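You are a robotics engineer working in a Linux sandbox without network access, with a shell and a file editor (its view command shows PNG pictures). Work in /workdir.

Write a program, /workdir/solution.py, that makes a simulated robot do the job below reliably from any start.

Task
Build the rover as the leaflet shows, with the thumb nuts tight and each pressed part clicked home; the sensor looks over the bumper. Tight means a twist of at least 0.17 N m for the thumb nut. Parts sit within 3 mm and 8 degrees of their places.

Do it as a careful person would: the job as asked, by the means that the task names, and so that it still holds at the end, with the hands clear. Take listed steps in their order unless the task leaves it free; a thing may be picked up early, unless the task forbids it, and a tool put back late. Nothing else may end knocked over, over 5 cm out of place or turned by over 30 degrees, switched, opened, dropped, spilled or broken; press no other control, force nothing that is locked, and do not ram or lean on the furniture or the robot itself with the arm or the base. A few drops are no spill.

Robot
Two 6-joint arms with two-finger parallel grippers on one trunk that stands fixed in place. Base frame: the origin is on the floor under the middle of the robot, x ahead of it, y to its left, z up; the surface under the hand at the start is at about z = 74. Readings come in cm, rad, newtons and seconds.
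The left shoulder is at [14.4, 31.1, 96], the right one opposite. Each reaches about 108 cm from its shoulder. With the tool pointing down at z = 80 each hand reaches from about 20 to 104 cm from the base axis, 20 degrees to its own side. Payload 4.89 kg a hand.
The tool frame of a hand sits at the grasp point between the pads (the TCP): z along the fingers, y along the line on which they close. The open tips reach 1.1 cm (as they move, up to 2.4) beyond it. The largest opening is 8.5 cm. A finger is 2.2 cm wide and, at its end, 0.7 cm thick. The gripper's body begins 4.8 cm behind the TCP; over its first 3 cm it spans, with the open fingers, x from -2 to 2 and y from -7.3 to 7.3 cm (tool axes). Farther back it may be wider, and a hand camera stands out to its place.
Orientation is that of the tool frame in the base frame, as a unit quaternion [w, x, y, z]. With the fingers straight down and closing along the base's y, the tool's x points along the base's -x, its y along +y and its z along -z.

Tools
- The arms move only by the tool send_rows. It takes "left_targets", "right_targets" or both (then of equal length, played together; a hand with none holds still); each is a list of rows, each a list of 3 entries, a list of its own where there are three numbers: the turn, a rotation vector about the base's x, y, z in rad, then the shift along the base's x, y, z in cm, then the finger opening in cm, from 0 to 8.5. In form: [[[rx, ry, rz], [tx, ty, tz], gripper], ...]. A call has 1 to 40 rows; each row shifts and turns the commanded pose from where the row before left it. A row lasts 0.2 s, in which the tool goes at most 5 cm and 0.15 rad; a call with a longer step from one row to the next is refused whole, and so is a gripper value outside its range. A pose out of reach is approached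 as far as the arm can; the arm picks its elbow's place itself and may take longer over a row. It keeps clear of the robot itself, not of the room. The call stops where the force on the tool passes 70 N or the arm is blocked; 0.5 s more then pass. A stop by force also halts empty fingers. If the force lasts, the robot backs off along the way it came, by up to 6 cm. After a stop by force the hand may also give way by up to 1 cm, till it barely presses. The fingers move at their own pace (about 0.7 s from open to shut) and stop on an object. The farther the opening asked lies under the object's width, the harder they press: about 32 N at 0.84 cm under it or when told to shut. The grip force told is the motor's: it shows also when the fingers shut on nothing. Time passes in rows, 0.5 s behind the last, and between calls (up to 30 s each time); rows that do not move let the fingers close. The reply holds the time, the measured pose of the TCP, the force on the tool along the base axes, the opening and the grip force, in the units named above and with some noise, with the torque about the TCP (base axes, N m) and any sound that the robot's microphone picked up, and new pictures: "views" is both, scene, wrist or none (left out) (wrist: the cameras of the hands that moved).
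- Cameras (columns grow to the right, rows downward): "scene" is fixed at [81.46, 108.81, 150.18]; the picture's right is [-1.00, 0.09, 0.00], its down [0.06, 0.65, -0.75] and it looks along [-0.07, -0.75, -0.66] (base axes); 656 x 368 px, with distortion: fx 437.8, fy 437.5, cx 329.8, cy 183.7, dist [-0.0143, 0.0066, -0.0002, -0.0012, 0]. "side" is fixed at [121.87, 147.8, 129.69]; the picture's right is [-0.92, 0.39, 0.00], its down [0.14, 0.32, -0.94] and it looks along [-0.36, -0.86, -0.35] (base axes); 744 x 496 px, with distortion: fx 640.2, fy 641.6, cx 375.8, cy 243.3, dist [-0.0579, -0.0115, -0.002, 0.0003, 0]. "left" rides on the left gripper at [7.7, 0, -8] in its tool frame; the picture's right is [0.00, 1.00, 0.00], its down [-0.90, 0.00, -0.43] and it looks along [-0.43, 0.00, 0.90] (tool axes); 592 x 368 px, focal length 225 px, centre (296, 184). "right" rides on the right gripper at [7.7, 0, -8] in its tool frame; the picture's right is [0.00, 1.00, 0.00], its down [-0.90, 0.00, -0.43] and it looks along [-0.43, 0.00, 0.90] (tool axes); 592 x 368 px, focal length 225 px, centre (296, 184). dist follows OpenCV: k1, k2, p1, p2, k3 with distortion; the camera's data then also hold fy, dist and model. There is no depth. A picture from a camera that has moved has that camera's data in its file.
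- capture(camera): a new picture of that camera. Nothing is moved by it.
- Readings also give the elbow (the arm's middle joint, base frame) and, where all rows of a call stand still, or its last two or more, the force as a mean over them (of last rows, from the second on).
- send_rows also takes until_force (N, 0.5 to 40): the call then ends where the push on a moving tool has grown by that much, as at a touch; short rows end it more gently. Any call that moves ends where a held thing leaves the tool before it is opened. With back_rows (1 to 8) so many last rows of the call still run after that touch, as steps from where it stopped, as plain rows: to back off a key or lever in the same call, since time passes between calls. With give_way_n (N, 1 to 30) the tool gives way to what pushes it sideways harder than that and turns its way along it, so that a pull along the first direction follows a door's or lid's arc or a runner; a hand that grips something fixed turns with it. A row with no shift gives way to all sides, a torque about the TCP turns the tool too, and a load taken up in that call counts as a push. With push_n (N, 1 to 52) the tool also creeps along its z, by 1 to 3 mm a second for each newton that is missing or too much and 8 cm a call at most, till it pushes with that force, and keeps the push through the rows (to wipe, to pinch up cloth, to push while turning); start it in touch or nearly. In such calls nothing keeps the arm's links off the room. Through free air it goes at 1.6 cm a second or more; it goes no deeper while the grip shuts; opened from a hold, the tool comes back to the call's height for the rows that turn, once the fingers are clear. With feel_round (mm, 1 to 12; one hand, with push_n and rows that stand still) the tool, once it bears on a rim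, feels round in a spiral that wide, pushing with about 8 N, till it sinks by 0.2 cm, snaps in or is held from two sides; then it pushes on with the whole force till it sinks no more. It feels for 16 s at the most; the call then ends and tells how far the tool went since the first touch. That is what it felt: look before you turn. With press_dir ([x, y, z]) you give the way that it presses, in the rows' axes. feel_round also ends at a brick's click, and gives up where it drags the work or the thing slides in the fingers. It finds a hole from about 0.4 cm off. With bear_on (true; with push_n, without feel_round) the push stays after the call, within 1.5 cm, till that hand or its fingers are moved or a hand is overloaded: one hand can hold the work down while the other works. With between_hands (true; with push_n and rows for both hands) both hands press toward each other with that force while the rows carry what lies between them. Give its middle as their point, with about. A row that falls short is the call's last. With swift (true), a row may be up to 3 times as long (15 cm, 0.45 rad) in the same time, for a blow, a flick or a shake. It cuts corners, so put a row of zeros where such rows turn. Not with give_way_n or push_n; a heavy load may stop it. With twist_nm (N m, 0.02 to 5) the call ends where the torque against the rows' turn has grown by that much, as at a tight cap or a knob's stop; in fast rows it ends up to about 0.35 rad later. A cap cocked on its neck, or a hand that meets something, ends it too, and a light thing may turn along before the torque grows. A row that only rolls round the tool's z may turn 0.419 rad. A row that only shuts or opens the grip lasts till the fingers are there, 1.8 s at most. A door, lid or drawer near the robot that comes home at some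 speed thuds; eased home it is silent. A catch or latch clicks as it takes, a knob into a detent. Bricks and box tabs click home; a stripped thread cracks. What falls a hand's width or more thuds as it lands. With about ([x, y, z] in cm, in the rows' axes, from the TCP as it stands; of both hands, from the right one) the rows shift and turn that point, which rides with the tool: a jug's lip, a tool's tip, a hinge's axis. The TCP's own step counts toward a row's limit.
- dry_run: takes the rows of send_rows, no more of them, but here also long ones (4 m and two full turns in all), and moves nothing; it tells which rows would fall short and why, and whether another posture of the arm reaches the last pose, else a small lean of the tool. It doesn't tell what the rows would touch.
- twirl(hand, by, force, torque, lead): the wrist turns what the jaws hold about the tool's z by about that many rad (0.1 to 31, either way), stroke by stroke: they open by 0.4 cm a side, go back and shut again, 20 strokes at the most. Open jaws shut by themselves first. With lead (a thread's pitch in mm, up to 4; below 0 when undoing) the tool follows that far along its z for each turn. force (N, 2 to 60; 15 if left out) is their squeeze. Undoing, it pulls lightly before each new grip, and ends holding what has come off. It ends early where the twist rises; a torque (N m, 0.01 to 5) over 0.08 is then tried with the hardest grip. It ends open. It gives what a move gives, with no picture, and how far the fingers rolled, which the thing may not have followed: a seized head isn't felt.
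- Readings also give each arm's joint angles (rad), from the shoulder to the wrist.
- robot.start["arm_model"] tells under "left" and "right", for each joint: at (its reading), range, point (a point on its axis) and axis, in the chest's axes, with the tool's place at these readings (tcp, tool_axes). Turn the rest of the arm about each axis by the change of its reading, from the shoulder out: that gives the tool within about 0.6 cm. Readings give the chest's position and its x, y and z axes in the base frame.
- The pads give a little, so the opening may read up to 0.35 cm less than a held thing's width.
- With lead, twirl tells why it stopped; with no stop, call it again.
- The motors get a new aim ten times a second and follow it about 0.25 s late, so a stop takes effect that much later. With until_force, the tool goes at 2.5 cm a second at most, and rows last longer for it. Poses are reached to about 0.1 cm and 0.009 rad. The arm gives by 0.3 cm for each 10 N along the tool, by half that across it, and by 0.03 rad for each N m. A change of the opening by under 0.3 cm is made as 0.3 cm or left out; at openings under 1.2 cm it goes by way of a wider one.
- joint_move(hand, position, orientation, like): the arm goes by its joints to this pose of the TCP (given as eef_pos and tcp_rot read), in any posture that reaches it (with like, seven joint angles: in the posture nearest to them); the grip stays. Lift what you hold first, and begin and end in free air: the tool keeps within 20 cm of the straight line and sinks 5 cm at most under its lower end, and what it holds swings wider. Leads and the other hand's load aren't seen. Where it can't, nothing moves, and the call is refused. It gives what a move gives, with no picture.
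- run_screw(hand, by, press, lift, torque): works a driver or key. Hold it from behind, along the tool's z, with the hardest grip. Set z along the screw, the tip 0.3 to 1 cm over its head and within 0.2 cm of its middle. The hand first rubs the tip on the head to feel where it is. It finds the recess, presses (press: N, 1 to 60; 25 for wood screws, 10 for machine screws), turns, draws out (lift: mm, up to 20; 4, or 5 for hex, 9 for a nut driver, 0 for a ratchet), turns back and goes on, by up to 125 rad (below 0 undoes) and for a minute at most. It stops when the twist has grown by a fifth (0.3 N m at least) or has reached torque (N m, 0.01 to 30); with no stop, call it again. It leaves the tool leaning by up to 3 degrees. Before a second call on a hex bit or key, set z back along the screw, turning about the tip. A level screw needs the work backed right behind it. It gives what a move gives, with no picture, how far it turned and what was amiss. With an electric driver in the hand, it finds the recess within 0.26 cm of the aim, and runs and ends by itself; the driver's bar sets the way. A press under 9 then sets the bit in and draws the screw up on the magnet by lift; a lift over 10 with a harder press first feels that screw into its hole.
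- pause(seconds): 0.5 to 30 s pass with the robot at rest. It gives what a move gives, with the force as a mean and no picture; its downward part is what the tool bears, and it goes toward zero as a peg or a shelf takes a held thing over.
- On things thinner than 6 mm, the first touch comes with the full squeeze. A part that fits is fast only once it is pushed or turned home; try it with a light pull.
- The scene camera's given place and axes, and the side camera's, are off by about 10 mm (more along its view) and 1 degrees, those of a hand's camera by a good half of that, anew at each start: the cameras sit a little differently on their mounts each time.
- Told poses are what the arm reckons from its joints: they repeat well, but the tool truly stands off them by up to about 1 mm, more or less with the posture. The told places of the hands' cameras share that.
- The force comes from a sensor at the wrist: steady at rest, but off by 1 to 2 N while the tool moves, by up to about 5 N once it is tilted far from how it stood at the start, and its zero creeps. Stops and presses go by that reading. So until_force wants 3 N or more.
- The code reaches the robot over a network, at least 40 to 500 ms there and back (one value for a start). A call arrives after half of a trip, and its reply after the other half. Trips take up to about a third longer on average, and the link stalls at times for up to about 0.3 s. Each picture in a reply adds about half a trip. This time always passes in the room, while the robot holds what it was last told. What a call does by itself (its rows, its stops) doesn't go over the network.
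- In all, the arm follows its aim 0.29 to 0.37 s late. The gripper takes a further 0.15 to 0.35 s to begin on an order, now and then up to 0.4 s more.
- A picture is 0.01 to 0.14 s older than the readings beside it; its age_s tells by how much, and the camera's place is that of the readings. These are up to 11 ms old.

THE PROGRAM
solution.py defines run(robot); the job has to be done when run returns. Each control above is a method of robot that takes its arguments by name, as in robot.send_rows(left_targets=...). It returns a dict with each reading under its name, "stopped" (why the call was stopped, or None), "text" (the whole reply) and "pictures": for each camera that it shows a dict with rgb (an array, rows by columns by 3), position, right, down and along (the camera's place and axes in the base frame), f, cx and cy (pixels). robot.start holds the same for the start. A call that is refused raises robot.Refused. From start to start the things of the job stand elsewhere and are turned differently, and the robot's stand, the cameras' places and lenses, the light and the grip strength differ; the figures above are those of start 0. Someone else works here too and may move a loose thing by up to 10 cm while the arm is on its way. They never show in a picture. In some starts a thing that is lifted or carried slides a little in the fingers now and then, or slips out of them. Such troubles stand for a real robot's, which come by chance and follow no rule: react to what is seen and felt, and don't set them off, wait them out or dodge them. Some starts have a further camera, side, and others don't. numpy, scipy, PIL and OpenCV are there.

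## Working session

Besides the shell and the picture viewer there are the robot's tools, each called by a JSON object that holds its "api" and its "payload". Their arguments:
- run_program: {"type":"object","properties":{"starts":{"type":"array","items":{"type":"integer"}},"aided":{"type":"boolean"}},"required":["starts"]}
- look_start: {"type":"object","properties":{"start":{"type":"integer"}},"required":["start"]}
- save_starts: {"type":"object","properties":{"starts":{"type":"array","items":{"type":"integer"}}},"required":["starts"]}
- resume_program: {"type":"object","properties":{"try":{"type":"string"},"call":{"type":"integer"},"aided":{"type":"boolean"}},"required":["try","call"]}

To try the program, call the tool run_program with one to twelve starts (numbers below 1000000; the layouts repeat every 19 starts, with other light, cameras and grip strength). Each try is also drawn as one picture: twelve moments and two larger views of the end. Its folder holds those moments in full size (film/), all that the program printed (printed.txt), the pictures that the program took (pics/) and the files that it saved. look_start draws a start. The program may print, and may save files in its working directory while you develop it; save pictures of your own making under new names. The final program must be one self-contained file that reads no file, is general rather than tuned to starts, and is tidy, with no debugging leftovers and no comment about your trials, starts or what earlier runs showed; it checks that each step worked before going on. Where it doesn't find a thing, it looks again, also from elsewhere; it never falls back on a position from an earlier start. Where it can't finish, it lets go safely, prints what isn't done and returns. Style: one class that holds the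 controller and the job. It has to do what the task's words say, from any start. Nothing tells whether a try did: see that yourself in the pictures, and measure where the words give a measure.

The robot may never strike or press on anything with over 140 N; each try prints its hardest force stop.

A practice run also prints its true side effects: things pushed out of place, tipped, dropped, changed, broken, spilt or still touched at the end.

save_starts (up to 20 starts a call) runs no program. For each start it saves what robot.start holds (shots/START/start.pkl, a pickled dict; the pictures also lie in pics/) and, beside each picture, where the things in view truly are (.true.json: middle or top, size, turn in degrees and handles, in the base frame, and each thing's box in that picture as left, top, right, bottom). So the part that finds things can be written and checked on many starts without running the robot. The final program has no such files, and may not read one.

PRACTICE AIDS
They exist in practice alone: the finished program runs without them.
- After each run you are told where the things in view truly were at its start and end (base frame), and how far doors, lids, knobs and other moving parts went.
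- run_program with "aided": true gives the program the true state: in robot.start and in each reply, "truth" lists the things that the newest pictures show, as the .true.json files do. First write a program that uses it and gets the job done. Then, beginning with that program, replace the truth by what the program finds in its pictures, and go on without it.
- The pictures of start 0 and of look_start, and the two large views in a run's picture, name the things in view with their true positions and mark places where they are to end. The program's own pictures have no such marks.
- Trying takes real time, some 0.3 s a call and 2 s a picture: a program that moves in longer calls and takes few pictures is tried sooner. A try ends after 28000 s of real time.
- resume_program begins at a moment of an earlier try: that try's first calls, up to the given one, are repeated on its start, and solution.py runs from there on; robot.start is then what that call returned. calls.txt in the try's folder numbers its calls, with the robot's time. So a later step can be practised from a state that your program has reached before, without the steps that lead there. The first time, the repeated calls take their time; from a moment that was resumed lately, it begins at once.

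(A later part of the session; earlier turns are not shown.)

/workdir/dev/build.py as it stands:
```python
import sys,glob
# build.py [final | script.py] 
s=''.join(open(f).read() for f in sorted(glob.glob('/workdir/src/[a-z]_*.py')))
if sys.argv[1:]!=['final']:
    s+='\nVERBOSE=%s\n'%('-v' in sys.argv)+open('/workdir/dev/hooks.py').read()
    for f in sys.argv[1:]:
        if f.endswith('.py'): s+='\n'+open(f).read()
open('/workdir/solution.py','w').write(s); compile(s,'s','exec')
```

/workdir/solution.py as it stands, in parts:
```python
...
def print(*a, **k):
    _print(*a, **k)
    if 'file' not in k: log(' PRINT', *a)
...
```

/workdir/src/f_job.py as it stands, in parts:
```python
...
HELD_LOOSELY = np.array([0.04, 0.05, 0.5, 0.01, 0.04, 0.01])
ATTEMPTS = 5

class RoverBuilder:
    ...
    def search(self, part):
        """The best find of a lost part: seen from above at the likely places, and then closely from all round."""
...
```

```bash
cd /workdir && sed -n 1,215p src/c_vision.py
```

```text
# ------------------------------------------------------------------------------------ pictures

LENS = frame((7.7, 0, -8))
LENS[:3, :3] = np.array([[0, 1, 0], [-0.9018, 0, -0.4322], [-0.4322, 0, 0.9018]]).T
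TABLE_RGB = np.array([115, 152, 195])
# Ranges of hue (degrees), saturation and brightness for the colours; overexposed pixels have a brightness of their own.
ANY_HUE, GLARE = (0, 360), (1.15, 9)
COLOUR_RANGES = (
    (BLUE, (198, 228), (0.27, 0.8), (0.27, 9)), (BLUE, (150, 228), (0.08, 0.8), GLARE),
    (BLACK, ANY_HUE, (-1, 9), (-1, 0.35)),
    (GREY, ANY_HUE, (-1, 0.23), (0.33, 1.15)), (GREY, ANY_HUE, (-1, 0.1), GLARE), (GREY, (0, 80), (-1, 0.28), GLARE),
    (YELLOW, (40, 70), (0.4, 9), (0.3, 9)), (YELLOW, (42, 75), (0.15, 9), GLARE),
    (ORANGE, (6, 38), (0.38, 9), (0.25, 9)), (ORANGE, (12, 46), (0.16, 9), GLARE),
    (ORANGE, (350, 390), (0.3, 9), (0.13, 0.55)),
    (WOOD, (25, 52), (0.18, 0.78), (0.22, 9)), (WOOD, (28, 85), (0.07, 0.45), GLARE),
    (BRASS, (35, 110), (0.2, 9), (0.18, 9)), (BRASS, ANY_HUE, (-1, 0.25), (0.93, 9)),
    (BRASS, (12, 45), (0.8, 9), (0.12, 0.5)),
    (RED, (342, 368), (0.28, 9), (0.18, 9)), (GREEN, (120, 169), (0.27, 9), (0.17, 9)),
    (TEAL, (169, 198), (0.45, 9), (0.17, 9)), (PURPLE, (243, 285), (0.24, 9), (0.22, 9)))


def tints_of(rgb, glare):
    """For each pixel and colour, how well they agree, from 0 to 255."""
    def band(offset, limits, softness):
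        return np.uint8(255 * np.clip(0.5 + (np.ptp(limits) / 2 - abs(offset)) / softness, 0, 1))

    level = np.arange(256) / 255
    hue, saturation, value = cv2.split(cv2.cvtColor(np.uint8(np.minimum(rgb / 1.3, 255)), cv2.COLOR_RGB2HSV_FULL))
    value = np.where(glare, np.uint8(255), np.minimum(value, 200))
    tints = np.zeros((BRASS + 1,) + hue.shape, np.uint8)
    for colour, hues, saturations, values in COLOUR_RANGES:
        tints[colour] = np.maximum(tints[colour], np.minimum.reduce([
            cv2.LUT(hue, band(wrap(360 * level - np.mean(hues), 360) * (hues != ANY_HUE), hues, 8)),
            cv2.LUT(saturation, band(level - np.mean(saturations), saturations, 0.12)),
            cv2.LUT(value, band(1.3 * level - np.mean(values), values, 0.14))]))
    tints[BLUE] = np.maximum(tints[BLUE], glare * tints[GREY] // 2)
    return tints


def balanced(rgb, glare):
    """The picture scaled so that the table top has its usual colour, and so that glaring white stays white."""
    hue, saturation, value = cv2.split(cv2.cvtColor(rgb, cv2.COLOR_RGB2HSV))
    table = (hue > 92) & (hue < 118) & (saturation > 50) & (value > 70)
    gain = np.ones(3)
    if (table & ~glare).sum() > 500:
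        gain = TABLE_RGB / np.median(rgb[table & ~glare], axis=0)
        gain *= TABLE_RGB[0] / np.median(gain[0] * rgb[table, 0])
    return np.float32(np.where(rgb.min(2, keepdims=True) > 248, 255 * gain.max(), rgb * gain))


def make_view(picture, mount, gap):
    """A hand camera's picture; mount corrects its told frame."""
    told = frame(picture['position'])
    axes = np.array([picture['right'], picture['down'], picture['along']], float).T
    told[:3, :3] = Rotation.from_matrix(axes).as_matrix()
    glare = picture['rgb'].max(2) > 248
    rgb = balanced(np.ascontiguousarray(picture['rgb']), glare)
    tool = told @ inverse(LENS)
    return Record(told=told, tool=tool, pose=told @ mount, focal=float(picture['f']), size=np.array(rgb.shape[1::-1]),
                  centre=np.array([picture['cx'], picture['cy']]) - 0.5, rgb=rgb, tints=tints_of(rgb, glare),
                  opponent=rgb @ np.array([[.3, .5, -.17], [.59, -.42, -.33], [.11, -.08, .5]], np.float32),
                  fingers=Record(kind='fingers', shape=finger_shape(round(gap, 1)), pose=tool))


def project(view, points):
    seen = apply(inverse(view.pose), points)
    return seen[..., :2] / np.maximum(seen[..., 2:], 0.1) * view.focal + view.centre


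def rays_of(view, pixels):
    rays = np.c_[(pixels - view.centre) / view.focal, np.ones(len(pixels))]
    return (rays / np.linalg.norm(rays, axis=1, keepdims=True)) @ view.pose[:3, :3].T


def at_height(view, pixels, z):
    rays, eye = rays_of(view, pixels), view.pose[:3, 3]
    return eye + rays * (z - eye[2]) / np.minimum(rays[:, 2:], -1e-3)


def within(view, pixels, margin):
    return ((pixels > margin) & (pixels < view.size - 1 - margin)).all(-1)


def trace(view, pixels, things):
    """What the rays of the pixels meet first: its distance, index, solid, colour and normal."""
    rays, eye, n = rays_of(view, pixels), view.pose[:3, 3], len(pixels)
    met = Record(depth=np.full(n, np.inf), index=np.full(n, -1), solid=np.full(n, -1),
                 colour=np.full(n, BLUE), normal=np.zeros((n, 3)))
    for k, thing in enumerate(things):
        shape, axes = thing.shape, thing.pose[:3, :3]
        toward = apply(thing.pose, shape.middle) - eye
        near = np.flatnonzero(toward @ toward - (rays @ toward) ** 2 < shape.radius ** 2)
        if len(near):
            depth, solid, plane = cast(shape, (eye - thing.pose[:3, 3]) @ axes, rays[near] @ axes)
            hit = depth < met.depth[near]
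            near, solid = near[hit], solid[hit]
            met.depth[near], met.index[near], met.solid[near] = depth[hit], k, solid
            met.colour[near], met.normal[near] = shape.colours[solid], shape.planes[plane[hit], :3] @ axes.T
    return met


def tint(view, colours, pixels):
    """How well (0 to 1) the pixels agree with the colours."""
    u, v = np.moveaxis(np.clip(np.rint(pixels), 0, view.size - 1).astype(int), -1, 0)
    return view.tints[colours, v, u] / 255


# ------------------------------------------------------------------------------------ fitting by edges

def expected_edges(view, thing, others):
    """Points on the edges of the thing that the view should show, with their normals."""
    shape = thing.shape
    eye = apply(inverse(thing.pose), view.pose[:3, 3])
    facing = (shape.planes[:, :3] @ eye > shape.planes[:, 3])[shape.faces]
    rim = facing[:, 0] != facing[:, 1]
    edge = np.flatnonzero(rim | (facing.all(1) & shape.sharp))
    ends = project(view, apply(thing.pose, shape.ends[edge]))
    length = np.linalg.norm(ends[:, 1] - ends[:, 0], axis=1) + 1e-6
    run = np.cumsum(np.minimum(length, 700))
    marks = np.arange(0, run[-1], 2.5)
    k = np.searchsorted(run, marks)
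    edge, share = edge[k], (run[k] - marks) / np.minimum(length[k], 700)
    points = apply(thing.pose, shape.ends[edge, 1] + share[:, None] * (shape.ends[edge, 0] - shape.ends[edge, 1]))
    pixels = project(view, points)
    normal = (ends[k, 1] - ends[k, 0])[:, ::-1] * [1, -1] / length[k, None]
    middle = project(view, apply(thing.pose, shape.middles[shape.owner[edge]]))
    normal *= np.where(((pixels - middle) * normal).sum(1) < 0, -1, 1)[:, None]
    things = [thing, view.fingers] + [other for other in others if other is not thing]
    inner, outer = (trace(view, pixels + 0.6 * s * normal, things) for s in SIDES)
    inner_own, outer_own = ((met.index == 0) & (met.solid == shape.owner[edge]) for met in (inner, outer))
    behind = outer.depth > np.linalg.norm(points - view.pose[:3, 3], axis=1) - 0.15
    alike = inner.colour == outer.colour
    keep = (within(view, pixels, 4) & inner_own & np.where(rim[edge], behind, outer_own)
            & ~(alike & ((inner.normal * outer.normal).sum(1) > 0.6)))
    return Record(view=view, points=points[keep], pixels=pixels[keep], normal=normal[keep],
                  inner=inner.colour[keep], outer=outer.colour[keep], trust=np.where(alike[keep], 0.35, 1.0))


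def search_edges(edges, reach):
    """Rate each half pixel along the normals as the place of the edge."""
    steps = np.arange(-reach - 2, reach + 2.1, 0.5)
    normal = edges.normal[:, None]
    line = edges.pixels[:, None] + steps[:, None] * normal
    profile = sum(cv2.remap(edges.view.opponent, (line + k * normal[..., ::-1] * [1, -1]).astype(np.float32), None,
                            cv2.INTER_LINEAR, borderMode=cv2.BORDER_REPLICATE) for k in (-1, 0, 1)) / 6
    step = np.linalg.norm(profile[:, 3:-1] + profile[:, 4:] - profile[:, 1:-3] - profile[:, :-4], axis=2)
    before, here, after = step[:, :-2], step[:, 1:-1], step[:, 2:]
    peak = (here > before) & (here >= after)
    strongest = cv2.dilate(here, np.ones((1, 11), np.uint8))
    line = line[:, 3:-3]
    colours = ((0.25 + 0.75 * tint(edges.view, edges.inner[:, None], line - 2 * normal))
               * (0.5 + 0.5 * tint(edges.view, edges.outer[:, None], line + 2 * normal)))
    edges.place = steps[3:-3] + peak * 0.25 * (after - before) / np.maximum(2 * here - before - after, 1e-3)
    edges.score = peak * colours * here ** 2 / (here ** 2 + 12 ** 2) * (here / (strongest + 1e-3)) ** 0.7


def edge_gradient(edges, origin):
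    """Shift of the points along their normals for a step of the frame origin and of the camera."""
    view = edges.view
    seen = apply(inverse(view.pose), edges.points)
    slant = (edges.normal * seen[:, :2]).sum(1) / seen[:, 2]
    by_camera = np.c_[edges.normal, -slant] * view.focal / seen[:, 2:]
    by_thing = by_camera @ view.pose[:3, :3].T @ origin[:3, :3]
    return np.c_[by_thing, np.cross(apply(inverse(origin), edges.points), by_thing),
                 -by_camera, -np.cross(seen, by_camera)]


def gather_edges(thing, views, others, origin, blur):
    """The edge candidates of a thing in all views, or None where it doesn't show."""
    found = [expected_edges(view, thing, others) for view in views if in_sight(view, thing)]
    found = [edges for edges in found if len(edges.points)]
    if not found:
        return None
    for edges in found:
        search_edges(edges, max(2, round(2.5 * blur)))
        edges.gradient = edge_gradient(edges, origin)
    return Record(**{name: np.concatenate([getattr(edges, name) for edges in found])
                     for name in ('place', 'score', 'trust', 'gradient')})


def fit(things, views, others, freedom, blurs=(3, 1.5, 0.8), axes=None, calibrate=False):
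    """Move the things till their edges lie on those in the views, and note each one's support.

    freedom tells how far they may be off along and about the axes (the base's if left out),
    blurs how far in pixels in each round. With calibrate the camera's mount is fitted too.
    """
    origins = [frame(apply(thing.pose, thing.shape.middle)) if axes is None else axes for thing in things]
    stiffness = (np.r_[np.tile(freedom, len(things)), calibrate * np.repeat([0.7, 0.02], 3)] + 1e-6) ** -2
    total = np.zeros(len(stiffness))
    for blur in blurs:
        gathered = [gather_edges(thing, views, others, origin, blur) for thing, origin in zip(things, origins)]
        step = np.zeros(len(stiffness))
        for _ in range(5):
            matrix, pull = np.diag(stiffness), -stiffness * (total + step)
            for k, (thing, edges) in enumerate(zip(things, gathered)):
                thing.support = thing.evidence = 0.0
                if edges is not None:
                    own = np.r_[6 * k:6 * k + 6, -6:0]
                    gaps = edges.place - (edges.gradient @ step[own])[:, None]
                    weights = edges.score * np.exp(-0.5 * (gaps / blur) ** 2)
                    best = np.arange(len(gaps)), weights.argmax(1)
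                    weighted = edges.gradient.T * (weights[best] * edges.trust)
                    matrix[np.ix_(own, own)] += weighted @ edges.gradient
                    pull[own] += weighted @ gaps[best]
                    thing.support = np.average(weights[best], weights=edges.trust)
                    thing.evidence = max((weights[best] - SEEN) @ edges.trust, 0)
            step += np.linalg.solve(matrix, pull)
        total += step
        steps = [frame(*twist) for twist in step.reshape(-1, 2, 3)]
        for k, thing in enumerate(things):
            thing.pose = origins[k] @ steps[k] @ inverse(origins[k]) @ thing.pose
            origins[k] = origins[k] @ steps[k]
        for view in views if calibrate else ():
            view.pose = view.pose @ steps[-1]
```

```bash
cd /workdir && sed -n 215,511p src/c_vision.py
```

```text
# ------------------------------------------------------------------------------------ finding by colours

# For each kind: its most telling colour, and that colour's height and area.
SIGNS = {
    'chassis': (BLACK, 2.0, 45), 'deck': (PURPLE, 2.0, 170), 'full rack': (WOOD, 0.6, 60), 'bumper': (RED, 1.5, 30),
    'battery': (GREEN, 1.5, 18), 'controller': (GREY, 1.5, 22), 'sensor': (TEAL, 1.8, 10), 'motor': (YELLOW, 1.5, 7),
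    'beacon': (ORANGE, 2.3, 5), 'clip': (ORANGE, 2.5, 10), 'antenna': (BLACK, 3.5, 4), 'nut': (BRASS, 0.9, 5),
    'spacer': (GREY, 2.0, 5), 'wheel': (BLACK, 2.8, 16)}
ON_TABLE = np.array([1, 1, 0, 0, 0, 0.3])
ANYHOW = np.array([1, 1, 1, 0.3, 0.3, 0.3])
# The likeness by which a thing is found beyond doubt, is taken if nothing better turns up, and is worth a closer look.
LIKELY, POSSIBLE, FAINT = 0.52, 0.3, 0.2
# The least support by which a thing is still seen.
SEEN = 0.2


def pixel_box(view, thing, margin=0):
    pixels = project(view, apply(thing.pose, thing.shape.corners))
    return (np.clip(pixels.min(0) - margin, 0, view.size - 1).astype(int),
            np.clip(pixels.max(0) + margin, 0, view.size - 1).astype(int))


def in_sight(view, thing):
    low, high = pixel_box(view, thing)
    return (high > low).all() and apply(inverse(view.pose) @ thing.pose, thing.shape.middle)[2] > 2


def covered(view, things):
    """Mask of the pixels that these things take up, with a small margin."""
    mask = np.zeros(view.size[::-1], np.uint8)
    for thing in things:
        for rings in thing.shape.rings:
            points = apply(thing.pose, rings.reshape(-1, 3))
            ahead = apply(inverse(view.pose), points)[:, 2] > 0.5
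            if ahead.sum() > 2:
                cv2.fillConvexPoly(mask, cv2.convexHull(np.int32(project(view, points[ahead]))), 1)
    return cv2.dilate(mask, np.ones((5, 5), np.uint8)) > 0


def template(view, thing):
    """Points on the thing as the view should show it, with colour and weight, and points around it."""
    corners = project(view, apply(thing.pose, thing.shape.corners))
    step = max(1.0, np.sqrt(np.prod(np.ptp(corners, axis=0))) / 26)
    low, high = corners.min(0) - 3 * step, corners.max(0) + 3 * step
    grid = np.stack(np.meshgrid(*[np.arange(a, b, max(step, (b - a) / 80)) for a, b in zip(low, high)]), -1)
    pixels = grid.reshape(-1, 2)
    met = trace(view, pixels, [thing])
    inside = met.index == 0
    mask = np.uint8(inside.reshape(grid.shape[:2]))
    around = (cv2.dilate(mask, np.ones((5, 5), np.uint8)) > cv2.dilate(mask, cv2.getStructuringElement(
        cv2.MORPH_CROSS, (3, 3)))).ravel()
    depth = np.where(inside, met.depth, np.median(met.depth[inside]) if inside.any() else 1)
    points = view.pose[:3, 3] + rays_of(view, pixels) * depth[:, None]
    colours = met.colour[inside]
    weights = np.bincount(colours)[colours] ** -0.5
    return Record(points=points[inside], colours=colours, weights=weights / max(weights.sum(), 1e-6),
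                  around=points[around])


def showing(view, hidden, pixels):
    u, v = np.moveaxis(np.clip(pixels, 0, view.size - 1).astype(int), -1, 0)
    return within(view, pixels, 0) & ~hidden[v, u]


def likeness(view, hidden, pattern, shifts):
    """How much each shift of a template looks like it (at best 1), and the share of it that shows."""
    inside, around = (project(view, points + shifts[:, None]) for points in (pattern.points, pattern.around))
    weights, free = showing(view, hidden, inside) * pattern.weights, showing(view, hidden, around)
    agreement = (tint(view, pattern.colours, inside) * weights).sum(1) + 0.45 * (1 - weights.sum(1))
    clutter = np.where(free, 1 - tint(view, BLUE, around), 0.3).sum(1) / max(len(pattern.around), 1)
    return agreement - 0.6 * clutter, weights.sum(1)


def on_table(view, hidden, place, radius):
    """Whether enough table top shows around the place."""
    ring = [[*place[:2], TABLE_HEIGHT] + radius * along(a) for a in np.arange(16) * TURN / 16]
    pixels = project(view, ring)
    shown = showing(view, hidden, pixels)
    return tint(view, BLUE, pixels[shown]).sum() > 0.4 * max(shown.sum(), 4)


def square(reach, steps):
    return np.array(list(product(*[np.linspace(-reach, reach, steps)] * 2, [0])))


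def colour_patches(view, hidden, colour, height, area):
    """Where, at a height, lie the patches of a colour that could cover about this area (cm2)."""
    mask = np.uint8((cv2.blur(view.tints[colour], (3, 3)) > 140) & ~hidden)
    _, _, stats, middles = cv2.connectedComponentsWithStats(mask)
    places = at_height(view, middles[1:], TABLE_HEIGHT + height)
    away = np.linalg.norm(places - view.pose[:3, 3], axis=1)
    share = stats[1:, cv2.CC_STAT_AREA] * (away / view.focal) ** 2 / area
    return places[(away < 65) & (share > 0.15) & (share < 12)]


def likeliest(things, count=None):
    return sorted(things, key=lambda thing: -thing.likeness)[:count]


def best_match(views, masks, guesses, shifts):
    """Give each guess the shift by which it looks most like the views; gives the likeliest of them."""
    for thing in guesses:
        scores = np.mean([likeness(view, hidden, template(view, thing), shifts)[0]
                          for view, hidden in zip(views, masks)], axis=0)
        thing.pose, thing.likeness = shifted(thing.pose, shifts[scores.argmax()]), scores.max()
    return likeliest(guesses)[0]


def spun(thing, angles):
    """Copies of the thing, turned by these angles about the upright line through its centre."""
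    return [placed(thing, upright(*centre_of(thing), a) @ frame(-centre_of(thing)) @ thing.pose) for a in angles]


def rate(thing, views, masks):
    """The thing's likeness over all views, the nearer ones counting more."""
    shifts = square(0.25, 3)
    total = weights = 0.0
    for view, hidden in zip(views, masks):
        if in_sight(view, thing):
            scores, shown = likeness(view, hidden, template(view, thing), shifts)
            weight = (shown[4] * 30 / distance(view.pose, thing.pose)) ** 2
            total, weights = total + weight * scores.max(), weights + weight
    return total / (weights + 0.03)


def match_near(view, hidden, kind, place, known):
    """The best fits of a thing that stands near the place: one for each way round."""
    shape, period = SHAPES[kind], YAW_PERIODS[kind]
    foot = TABLE_HEIGHT + {'deck': DECK_RISER, 'wheel': shape.corners[-1, 2]}.get(kind, 0)
    guess = make_thing(kind, frame([*(place - shape.middle)[:2], foot]))
    guesses = spun(guess, np.arange(0, max(period, 0.1), TURN / 20))
    rough = best_match([view], [hidden], guesses, square(0.55 * shape.radius, 7))
    for half_turn in np.arange(0, max(period, 0.1), np.pi) if rough.likeness > 0.25 else ():
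        guesses = spun(rough, half_turn + (np.linspace(-0.16, 0.16, 5) if period else np.zeros(1)))
        thing = make_thing(kind, best_match([view], [hidden], guesses, square(0.15 * shape.radius, 7)).pose)
        fit([thing], [view], known, ON_TABLE)
        yield thing


def find(kind, views, known):
    """Upright things of a kind that the views show beside the known ones, the likeliest first."""
    radius, found = SHAPES[kind].radius, []
    masks = [covered(view, known + [view.fingers]) for view in views]
    for view, hidden in zip(views, masks):
        for place in colour_patches(view, hidden, *SIGNS[kind]):
            settled = any(np.linalg.norm(place - centre_of(f)) < 0.7 * radius and f.likeness > 0.65 for f in found)
            if settled or not on_table(view, hidden, place, radius + 1):
                continue
            for thing in match_near(view, hidden, kind, place, known):
                fit([thing], views, known, ON_TABLE)
                thing.likeness = 0.6 * rate(thing, views, masks) + 0.5 * thing.support
                found.append(thing)
    kept = []
    for thing in likeliest(found):
        if all(np.linalg.norm(centre_of(other) - centre_of(thing)) > max(0.8 * radius, 1.5) for other in kept):
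            kept.append(thing)
    return kept


def find_leaflet(views, known, near):
    """The leaflet, facing the robot: paper above a straight foot with table before and beside it."""
    widths, heights = np.linspace(-19.5, 19.5, 9), (2, 5, 8)
    face = [(x, 0.55 * z, z) for x, z in product(widths, heights)]
    table = [(x, -1.5, 0) for x in widths] + [(22.5 * s, 0.55 * z, z) for s, z in product(SIDES, heights)]
    colours = np.repeat([GREY, BLUE], [len(face), len(table)])
    weights = np.repeat([1, 2], [len(face), len(table)])
    masks = [covered(view, known + [view.fingers]) for view in views]
    pose = upright(*near[:2], TABLE_HEIGHT, heading(near) - TURN / 4)
    for shifts, angles in ((square(40, 41), np.linspace(-1.5, 1.5, 25)), (square(3, 9), np.linspace(-0.15, 0.15, 9))):
        scores = np.zeros((len(angles), len(shifts)))
        for (k, angle), (view, hidden) in product(enumerate(angles), zip(views, masks)):
            pixels = project(view, apply(pose @ frame(turn=angle * Z), face + table) + shifts[:, None])
            scores[k] += ((tint(view, colours, pixels) - 0.6) * showing(view, hidden, pixels)) @ weights
        k, n = np.unravel_index(scores.argmax(), scores.shape)
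        pose = shifted(pose @ frame(turn=angles[k] * Z), shifts[n])
    leaflet = make_thing('leaflet', pose)
    fit([leaflet], views, known, 2 * ON_TABLE, (8, 4, 2))
    return leaflet


# ------------------------------------------------------------------------------------ finding strays

def rendered(view, things, step):
    """What the fingers (index 0) and the things put into each block of step x step pixels."""
    grid = np.stack(np.meshgrid(*[np.arange(0, size, step) + (step - 1) / 2 for size in view.size]), -1)
    met = trace(view, grid.reshape(-1, 2), [view.fingers] + things)
    return Record(pixels=grid, **{name: getattr(met, name).reshape(grid.shape[:2])
                                  for name in ('depth', 'index', 'colour')})


def vanished(view, things):
    """The parts in whose places the view shows bare table instead of their telling colour."""
    met = rendered(view, things, 3)
    bare = tint(view, BLUE, met.pixels)
    for k, thing in enumerate(things):
        if thing.kind in SIGNS and within(view, project(view, centre_of(thing)), 10):
            own = np.uint8((met.index == k + 1) & (met.colour == SIGNS[thing.kind][0]))
            core = cv2.erode(own, np.ones((3, 3), np.uint8)) > 0
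            if core.sum() > 6 and bare[core].mean() > 0.55:
                yield thing


def against(view, known):
    """The view with the known things counted as table top and their distances noted, blind at fingers and leaflet."""
    met = rendered(view, known, 2)
    blind = np.isin(met.index, [0] + [k + 1 for k, thing in enumerate(known) if thing.kind == 'leaflet'])
    depth, colours, blind = (cv2.resize(np.float32(layer), view.size, interpolation=cv2.INTER_NEAREST)
                             for layer in (np.minimum(met.depth, 999), met.colour, blind))
    depth[cv2.dilate(blind, np.ones((9, 9), np.uint8)) > 0] = 0
    tints = view.tints.copy()
    for colour in range(len(tints)):
        expected = cv2.dilate(np.uint8(colours == colour), np.ones((7, 7), np.uint8))
        tints[BLUE] = np.maximum(tints[BLUE], view.tints[colour] * expected)
    tints[:, depth == 0] = 0
    return Record(**{**vars(view), 'tints': tints, 'depth': depth})


def background(view, radius):
    """Mask of what is neither table top nor a patch on it narrower than a disc of this radius in pixels."""
    bare = np.pad(cv2.blur(view.tints[BLUE], (5, 5)) > 128, radius)
    wide = cv2.distanceTransform(np.uint8(~bare), cv2.DIST_L2, 3) > radius
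    return cv2.distanceTransform(np.uint8(~wide), cv2.DIST_L2, 3)[radius:-radius, radius:-radius] < radius + 2


def stray_places(kind, views, near):
    """The likeliest points at which the views agree on a patch of this kind's colour that nothing explains."""
    colour, _, area = SIGNS[kind]
    points = (square(18, 61)[:, None] + np.outer(np.arange(0.7, 9, 0.5), Z)).reshape(-1, 3) + [*near[:2], TABLE_HEIGHT]
    votes = []
    for view in views:
        scale = view.focal / np.linalg.norm(view.pose[:3, 3] - near)
        stray = np.minimum(view.tints[colour], 255 - view.tints[BLUE])
        stray[background(view, int((SHAPES[kind].radius + 1) * scale))] = 0
        stray = cv2.GaussianBlur(np.float32(stray), (0, 0), 0.35 * np.sqrt(area) * scale)
        pixels = project(view, points)
        u, v = np.clip(np.rint(pixels), 0, view.size - 1).astype(int).T
        votes.append(stray[v, u] * within(view, pixels, 0))
    votes = np.sort(votes, axis=0)
    score = (votes.sum(0) - 0.6 * votes[-1]) * (votes[-2] > 20)
    for _ in range(3):
        if score.any():
            place = points[score.argmax()]
            score[np.linalg.norm((points - place) * [1, 1, 0.4], axis=1) < SHAPES[kind].radius + 1] = 0
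            yield place


def lying_at(kind, place, views, masks):
    """For each way up that the part may lie, its two likeliest headings, with its telling colour at the place."""
    shape = SHAPES[kind]
    heart = np.average(shape.middles, axis=0, weights=(shape.colours == SIGNS[kind][0]) * shape.radii ** 2)
    spins = np.arange(4 if YAW_PERIODS[kind] else 1) * TURN / 4
    for tilt, spin in [(0, 0), (np.pi, 0), *product(np.radians([45, 90, 135]), spins)]:
        lying = frame(turn=tilt * X) @ frame(turn=spin * Z) @ frame(-heart)
        guesses = [make_thing(kind, upright(*place, yaw) @ lying) for yaw in np.arange(20) * TURN / 20]
        shifts = square(min(0.5 * shape.radius, 1.6), 5)
        best_match(views, masks, guesses, np.vstack([shifts, shifts - above_table(guesses[0]) * Z]))
        yield from likeliest(guesses, 2)


def settle(thing, views, known):
    """Fit a thing that may lie anyhow, and make it level or grounded where it nearly is."""
    fit([thing], views, known, ANYHOW, (6, 3, 1.5, 0.8))
    thing.pose = righted(thing.kind, thing.pose, Z)
    if np.linalg.norm(thing.pose[:2, 2]) * thing.shape.radius < 0.5:
        thing.pose = levelled(thing)
    if above_table(thing) < 0.3:
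        thing.pose = grounded(thing)
    fit([thing], views, known, ON_TABLE, (1.5, 0.8))


def find_stray(kind, views, known, near):
    """The likeliest pose near a point of a part that may have toppled or lie on something; or None."""
    def masks_at(point):
        return [view.depth < np.linalg.norm(view.pose[:3, 3] - point) - 0.3 * SHAPES[kind].radius for view in plain]

    def assess(guesses):
        for thing in guesses:
            settle(thing, views, known)
            looks = rate(thing, plain, masks_at(centre_of(thing)))
            floats = above_table(thing) > 0.3 and room_around(thing, cloud, 1) > 0.6
            thing.likeness = 0.6 * looks + 0.5 * thing.support - 0.2 * floats
        return guesses

    plain = [against(view, known) for view in views]
    cloud = cloud_of([thing for thing in known if thing.kind != 'leaflet'])
    found = assess(find(kind, views, known)[:2])
    for place in stray_places(kind, plain, near):
        found = likeliest(found + assess(likeliest(lying_at(kind, place, plain, masks_at(place)), 12)))
        if found[0].likeness > LIKELY:
            break
    found += assess([twin for thing in likeliest(found, 1) for twin in spun(thing, [np.pi])])
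    # Of poses that look much alike, the one that explains the most edges is the better.
    most = max([1.0] + [thing.evidence for thing in found])
    return max((thing for thing in found if thing.likeness > FAINT), default=None,
               key=lambda thing: thing.likeness + 0.3 * thing.evidence / most)
```

```bash
cd /workdir && sed -i 's/^ATTEMPTS = 5/ATTEMPTS = 6/' src/f_job.py && cp -r src src_bak8 && python3 dev/build.py final && python3 - <<'E'
import ast,re,collections
s=open('solution.py').read(); L=s.split('\n')
print(len(L),'lines; longest',max(map(len,L)))
t=ast.parse(s)
names=collections.Counter(re.findall(r'[A-Za-z_]\w*',s))
defs=[n.name for n in ast.walk(t) if isinstance(n,(ast.FunctionDef,ast.ClassDef))]
consts=[x.id for n in t.body if isinstance(n,ast.Assign) for tg in n.targets for x in ast.walk(tg) if isinstance(x,ast.Name)]
print('unused',[d for d in defs+consts if names[d]<2])
print('classes',[n.name for n in ast.walk(t) if isinstance(n,ast.ClassDef)])
print([l for l in L if re.search(r'\b(open\(|pickle|truth|debug|TODO|start \d|run \d)',l)])
print([l for l in L if 'print(' in l])
for f in ast.walk(t):
    if isinstance(f,ast.FunctionDef):
        st={x.id for x in ast.walk(f) if isinstance(x,ast.Name) and isinstance(x.ctx,ast.Store)}|{a.arg for a in f.args.args}
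        ld={x.id for x in ast.walk(f) if isinstance(x,ast.Name) and isinstance(x.ctx,ast.Load)}
        if st-ld-{'_','self'}: print(f.name,st-ld-{'_','self'})
E
python3 -m pyflakes solution.py 2>&1 | head; md5sum solution.py
```

```text
1842 lines; longest 120
unused ['__init__']
classes ['RoverBuilder']
[]
["                print(f'Setback: {setback}.')", "            print('The rover is built.')", '            print(f\'Stopped, as {trouble}. Not done: {", ".join(step.kind for step in self.steps)}.\')', "            print(f'The hand could not be withdrawn: {trouble}.')"]
python3.13: No module named pyflakes
d8a47712d3cb13fe1570be6b1468508b  solution.py
```

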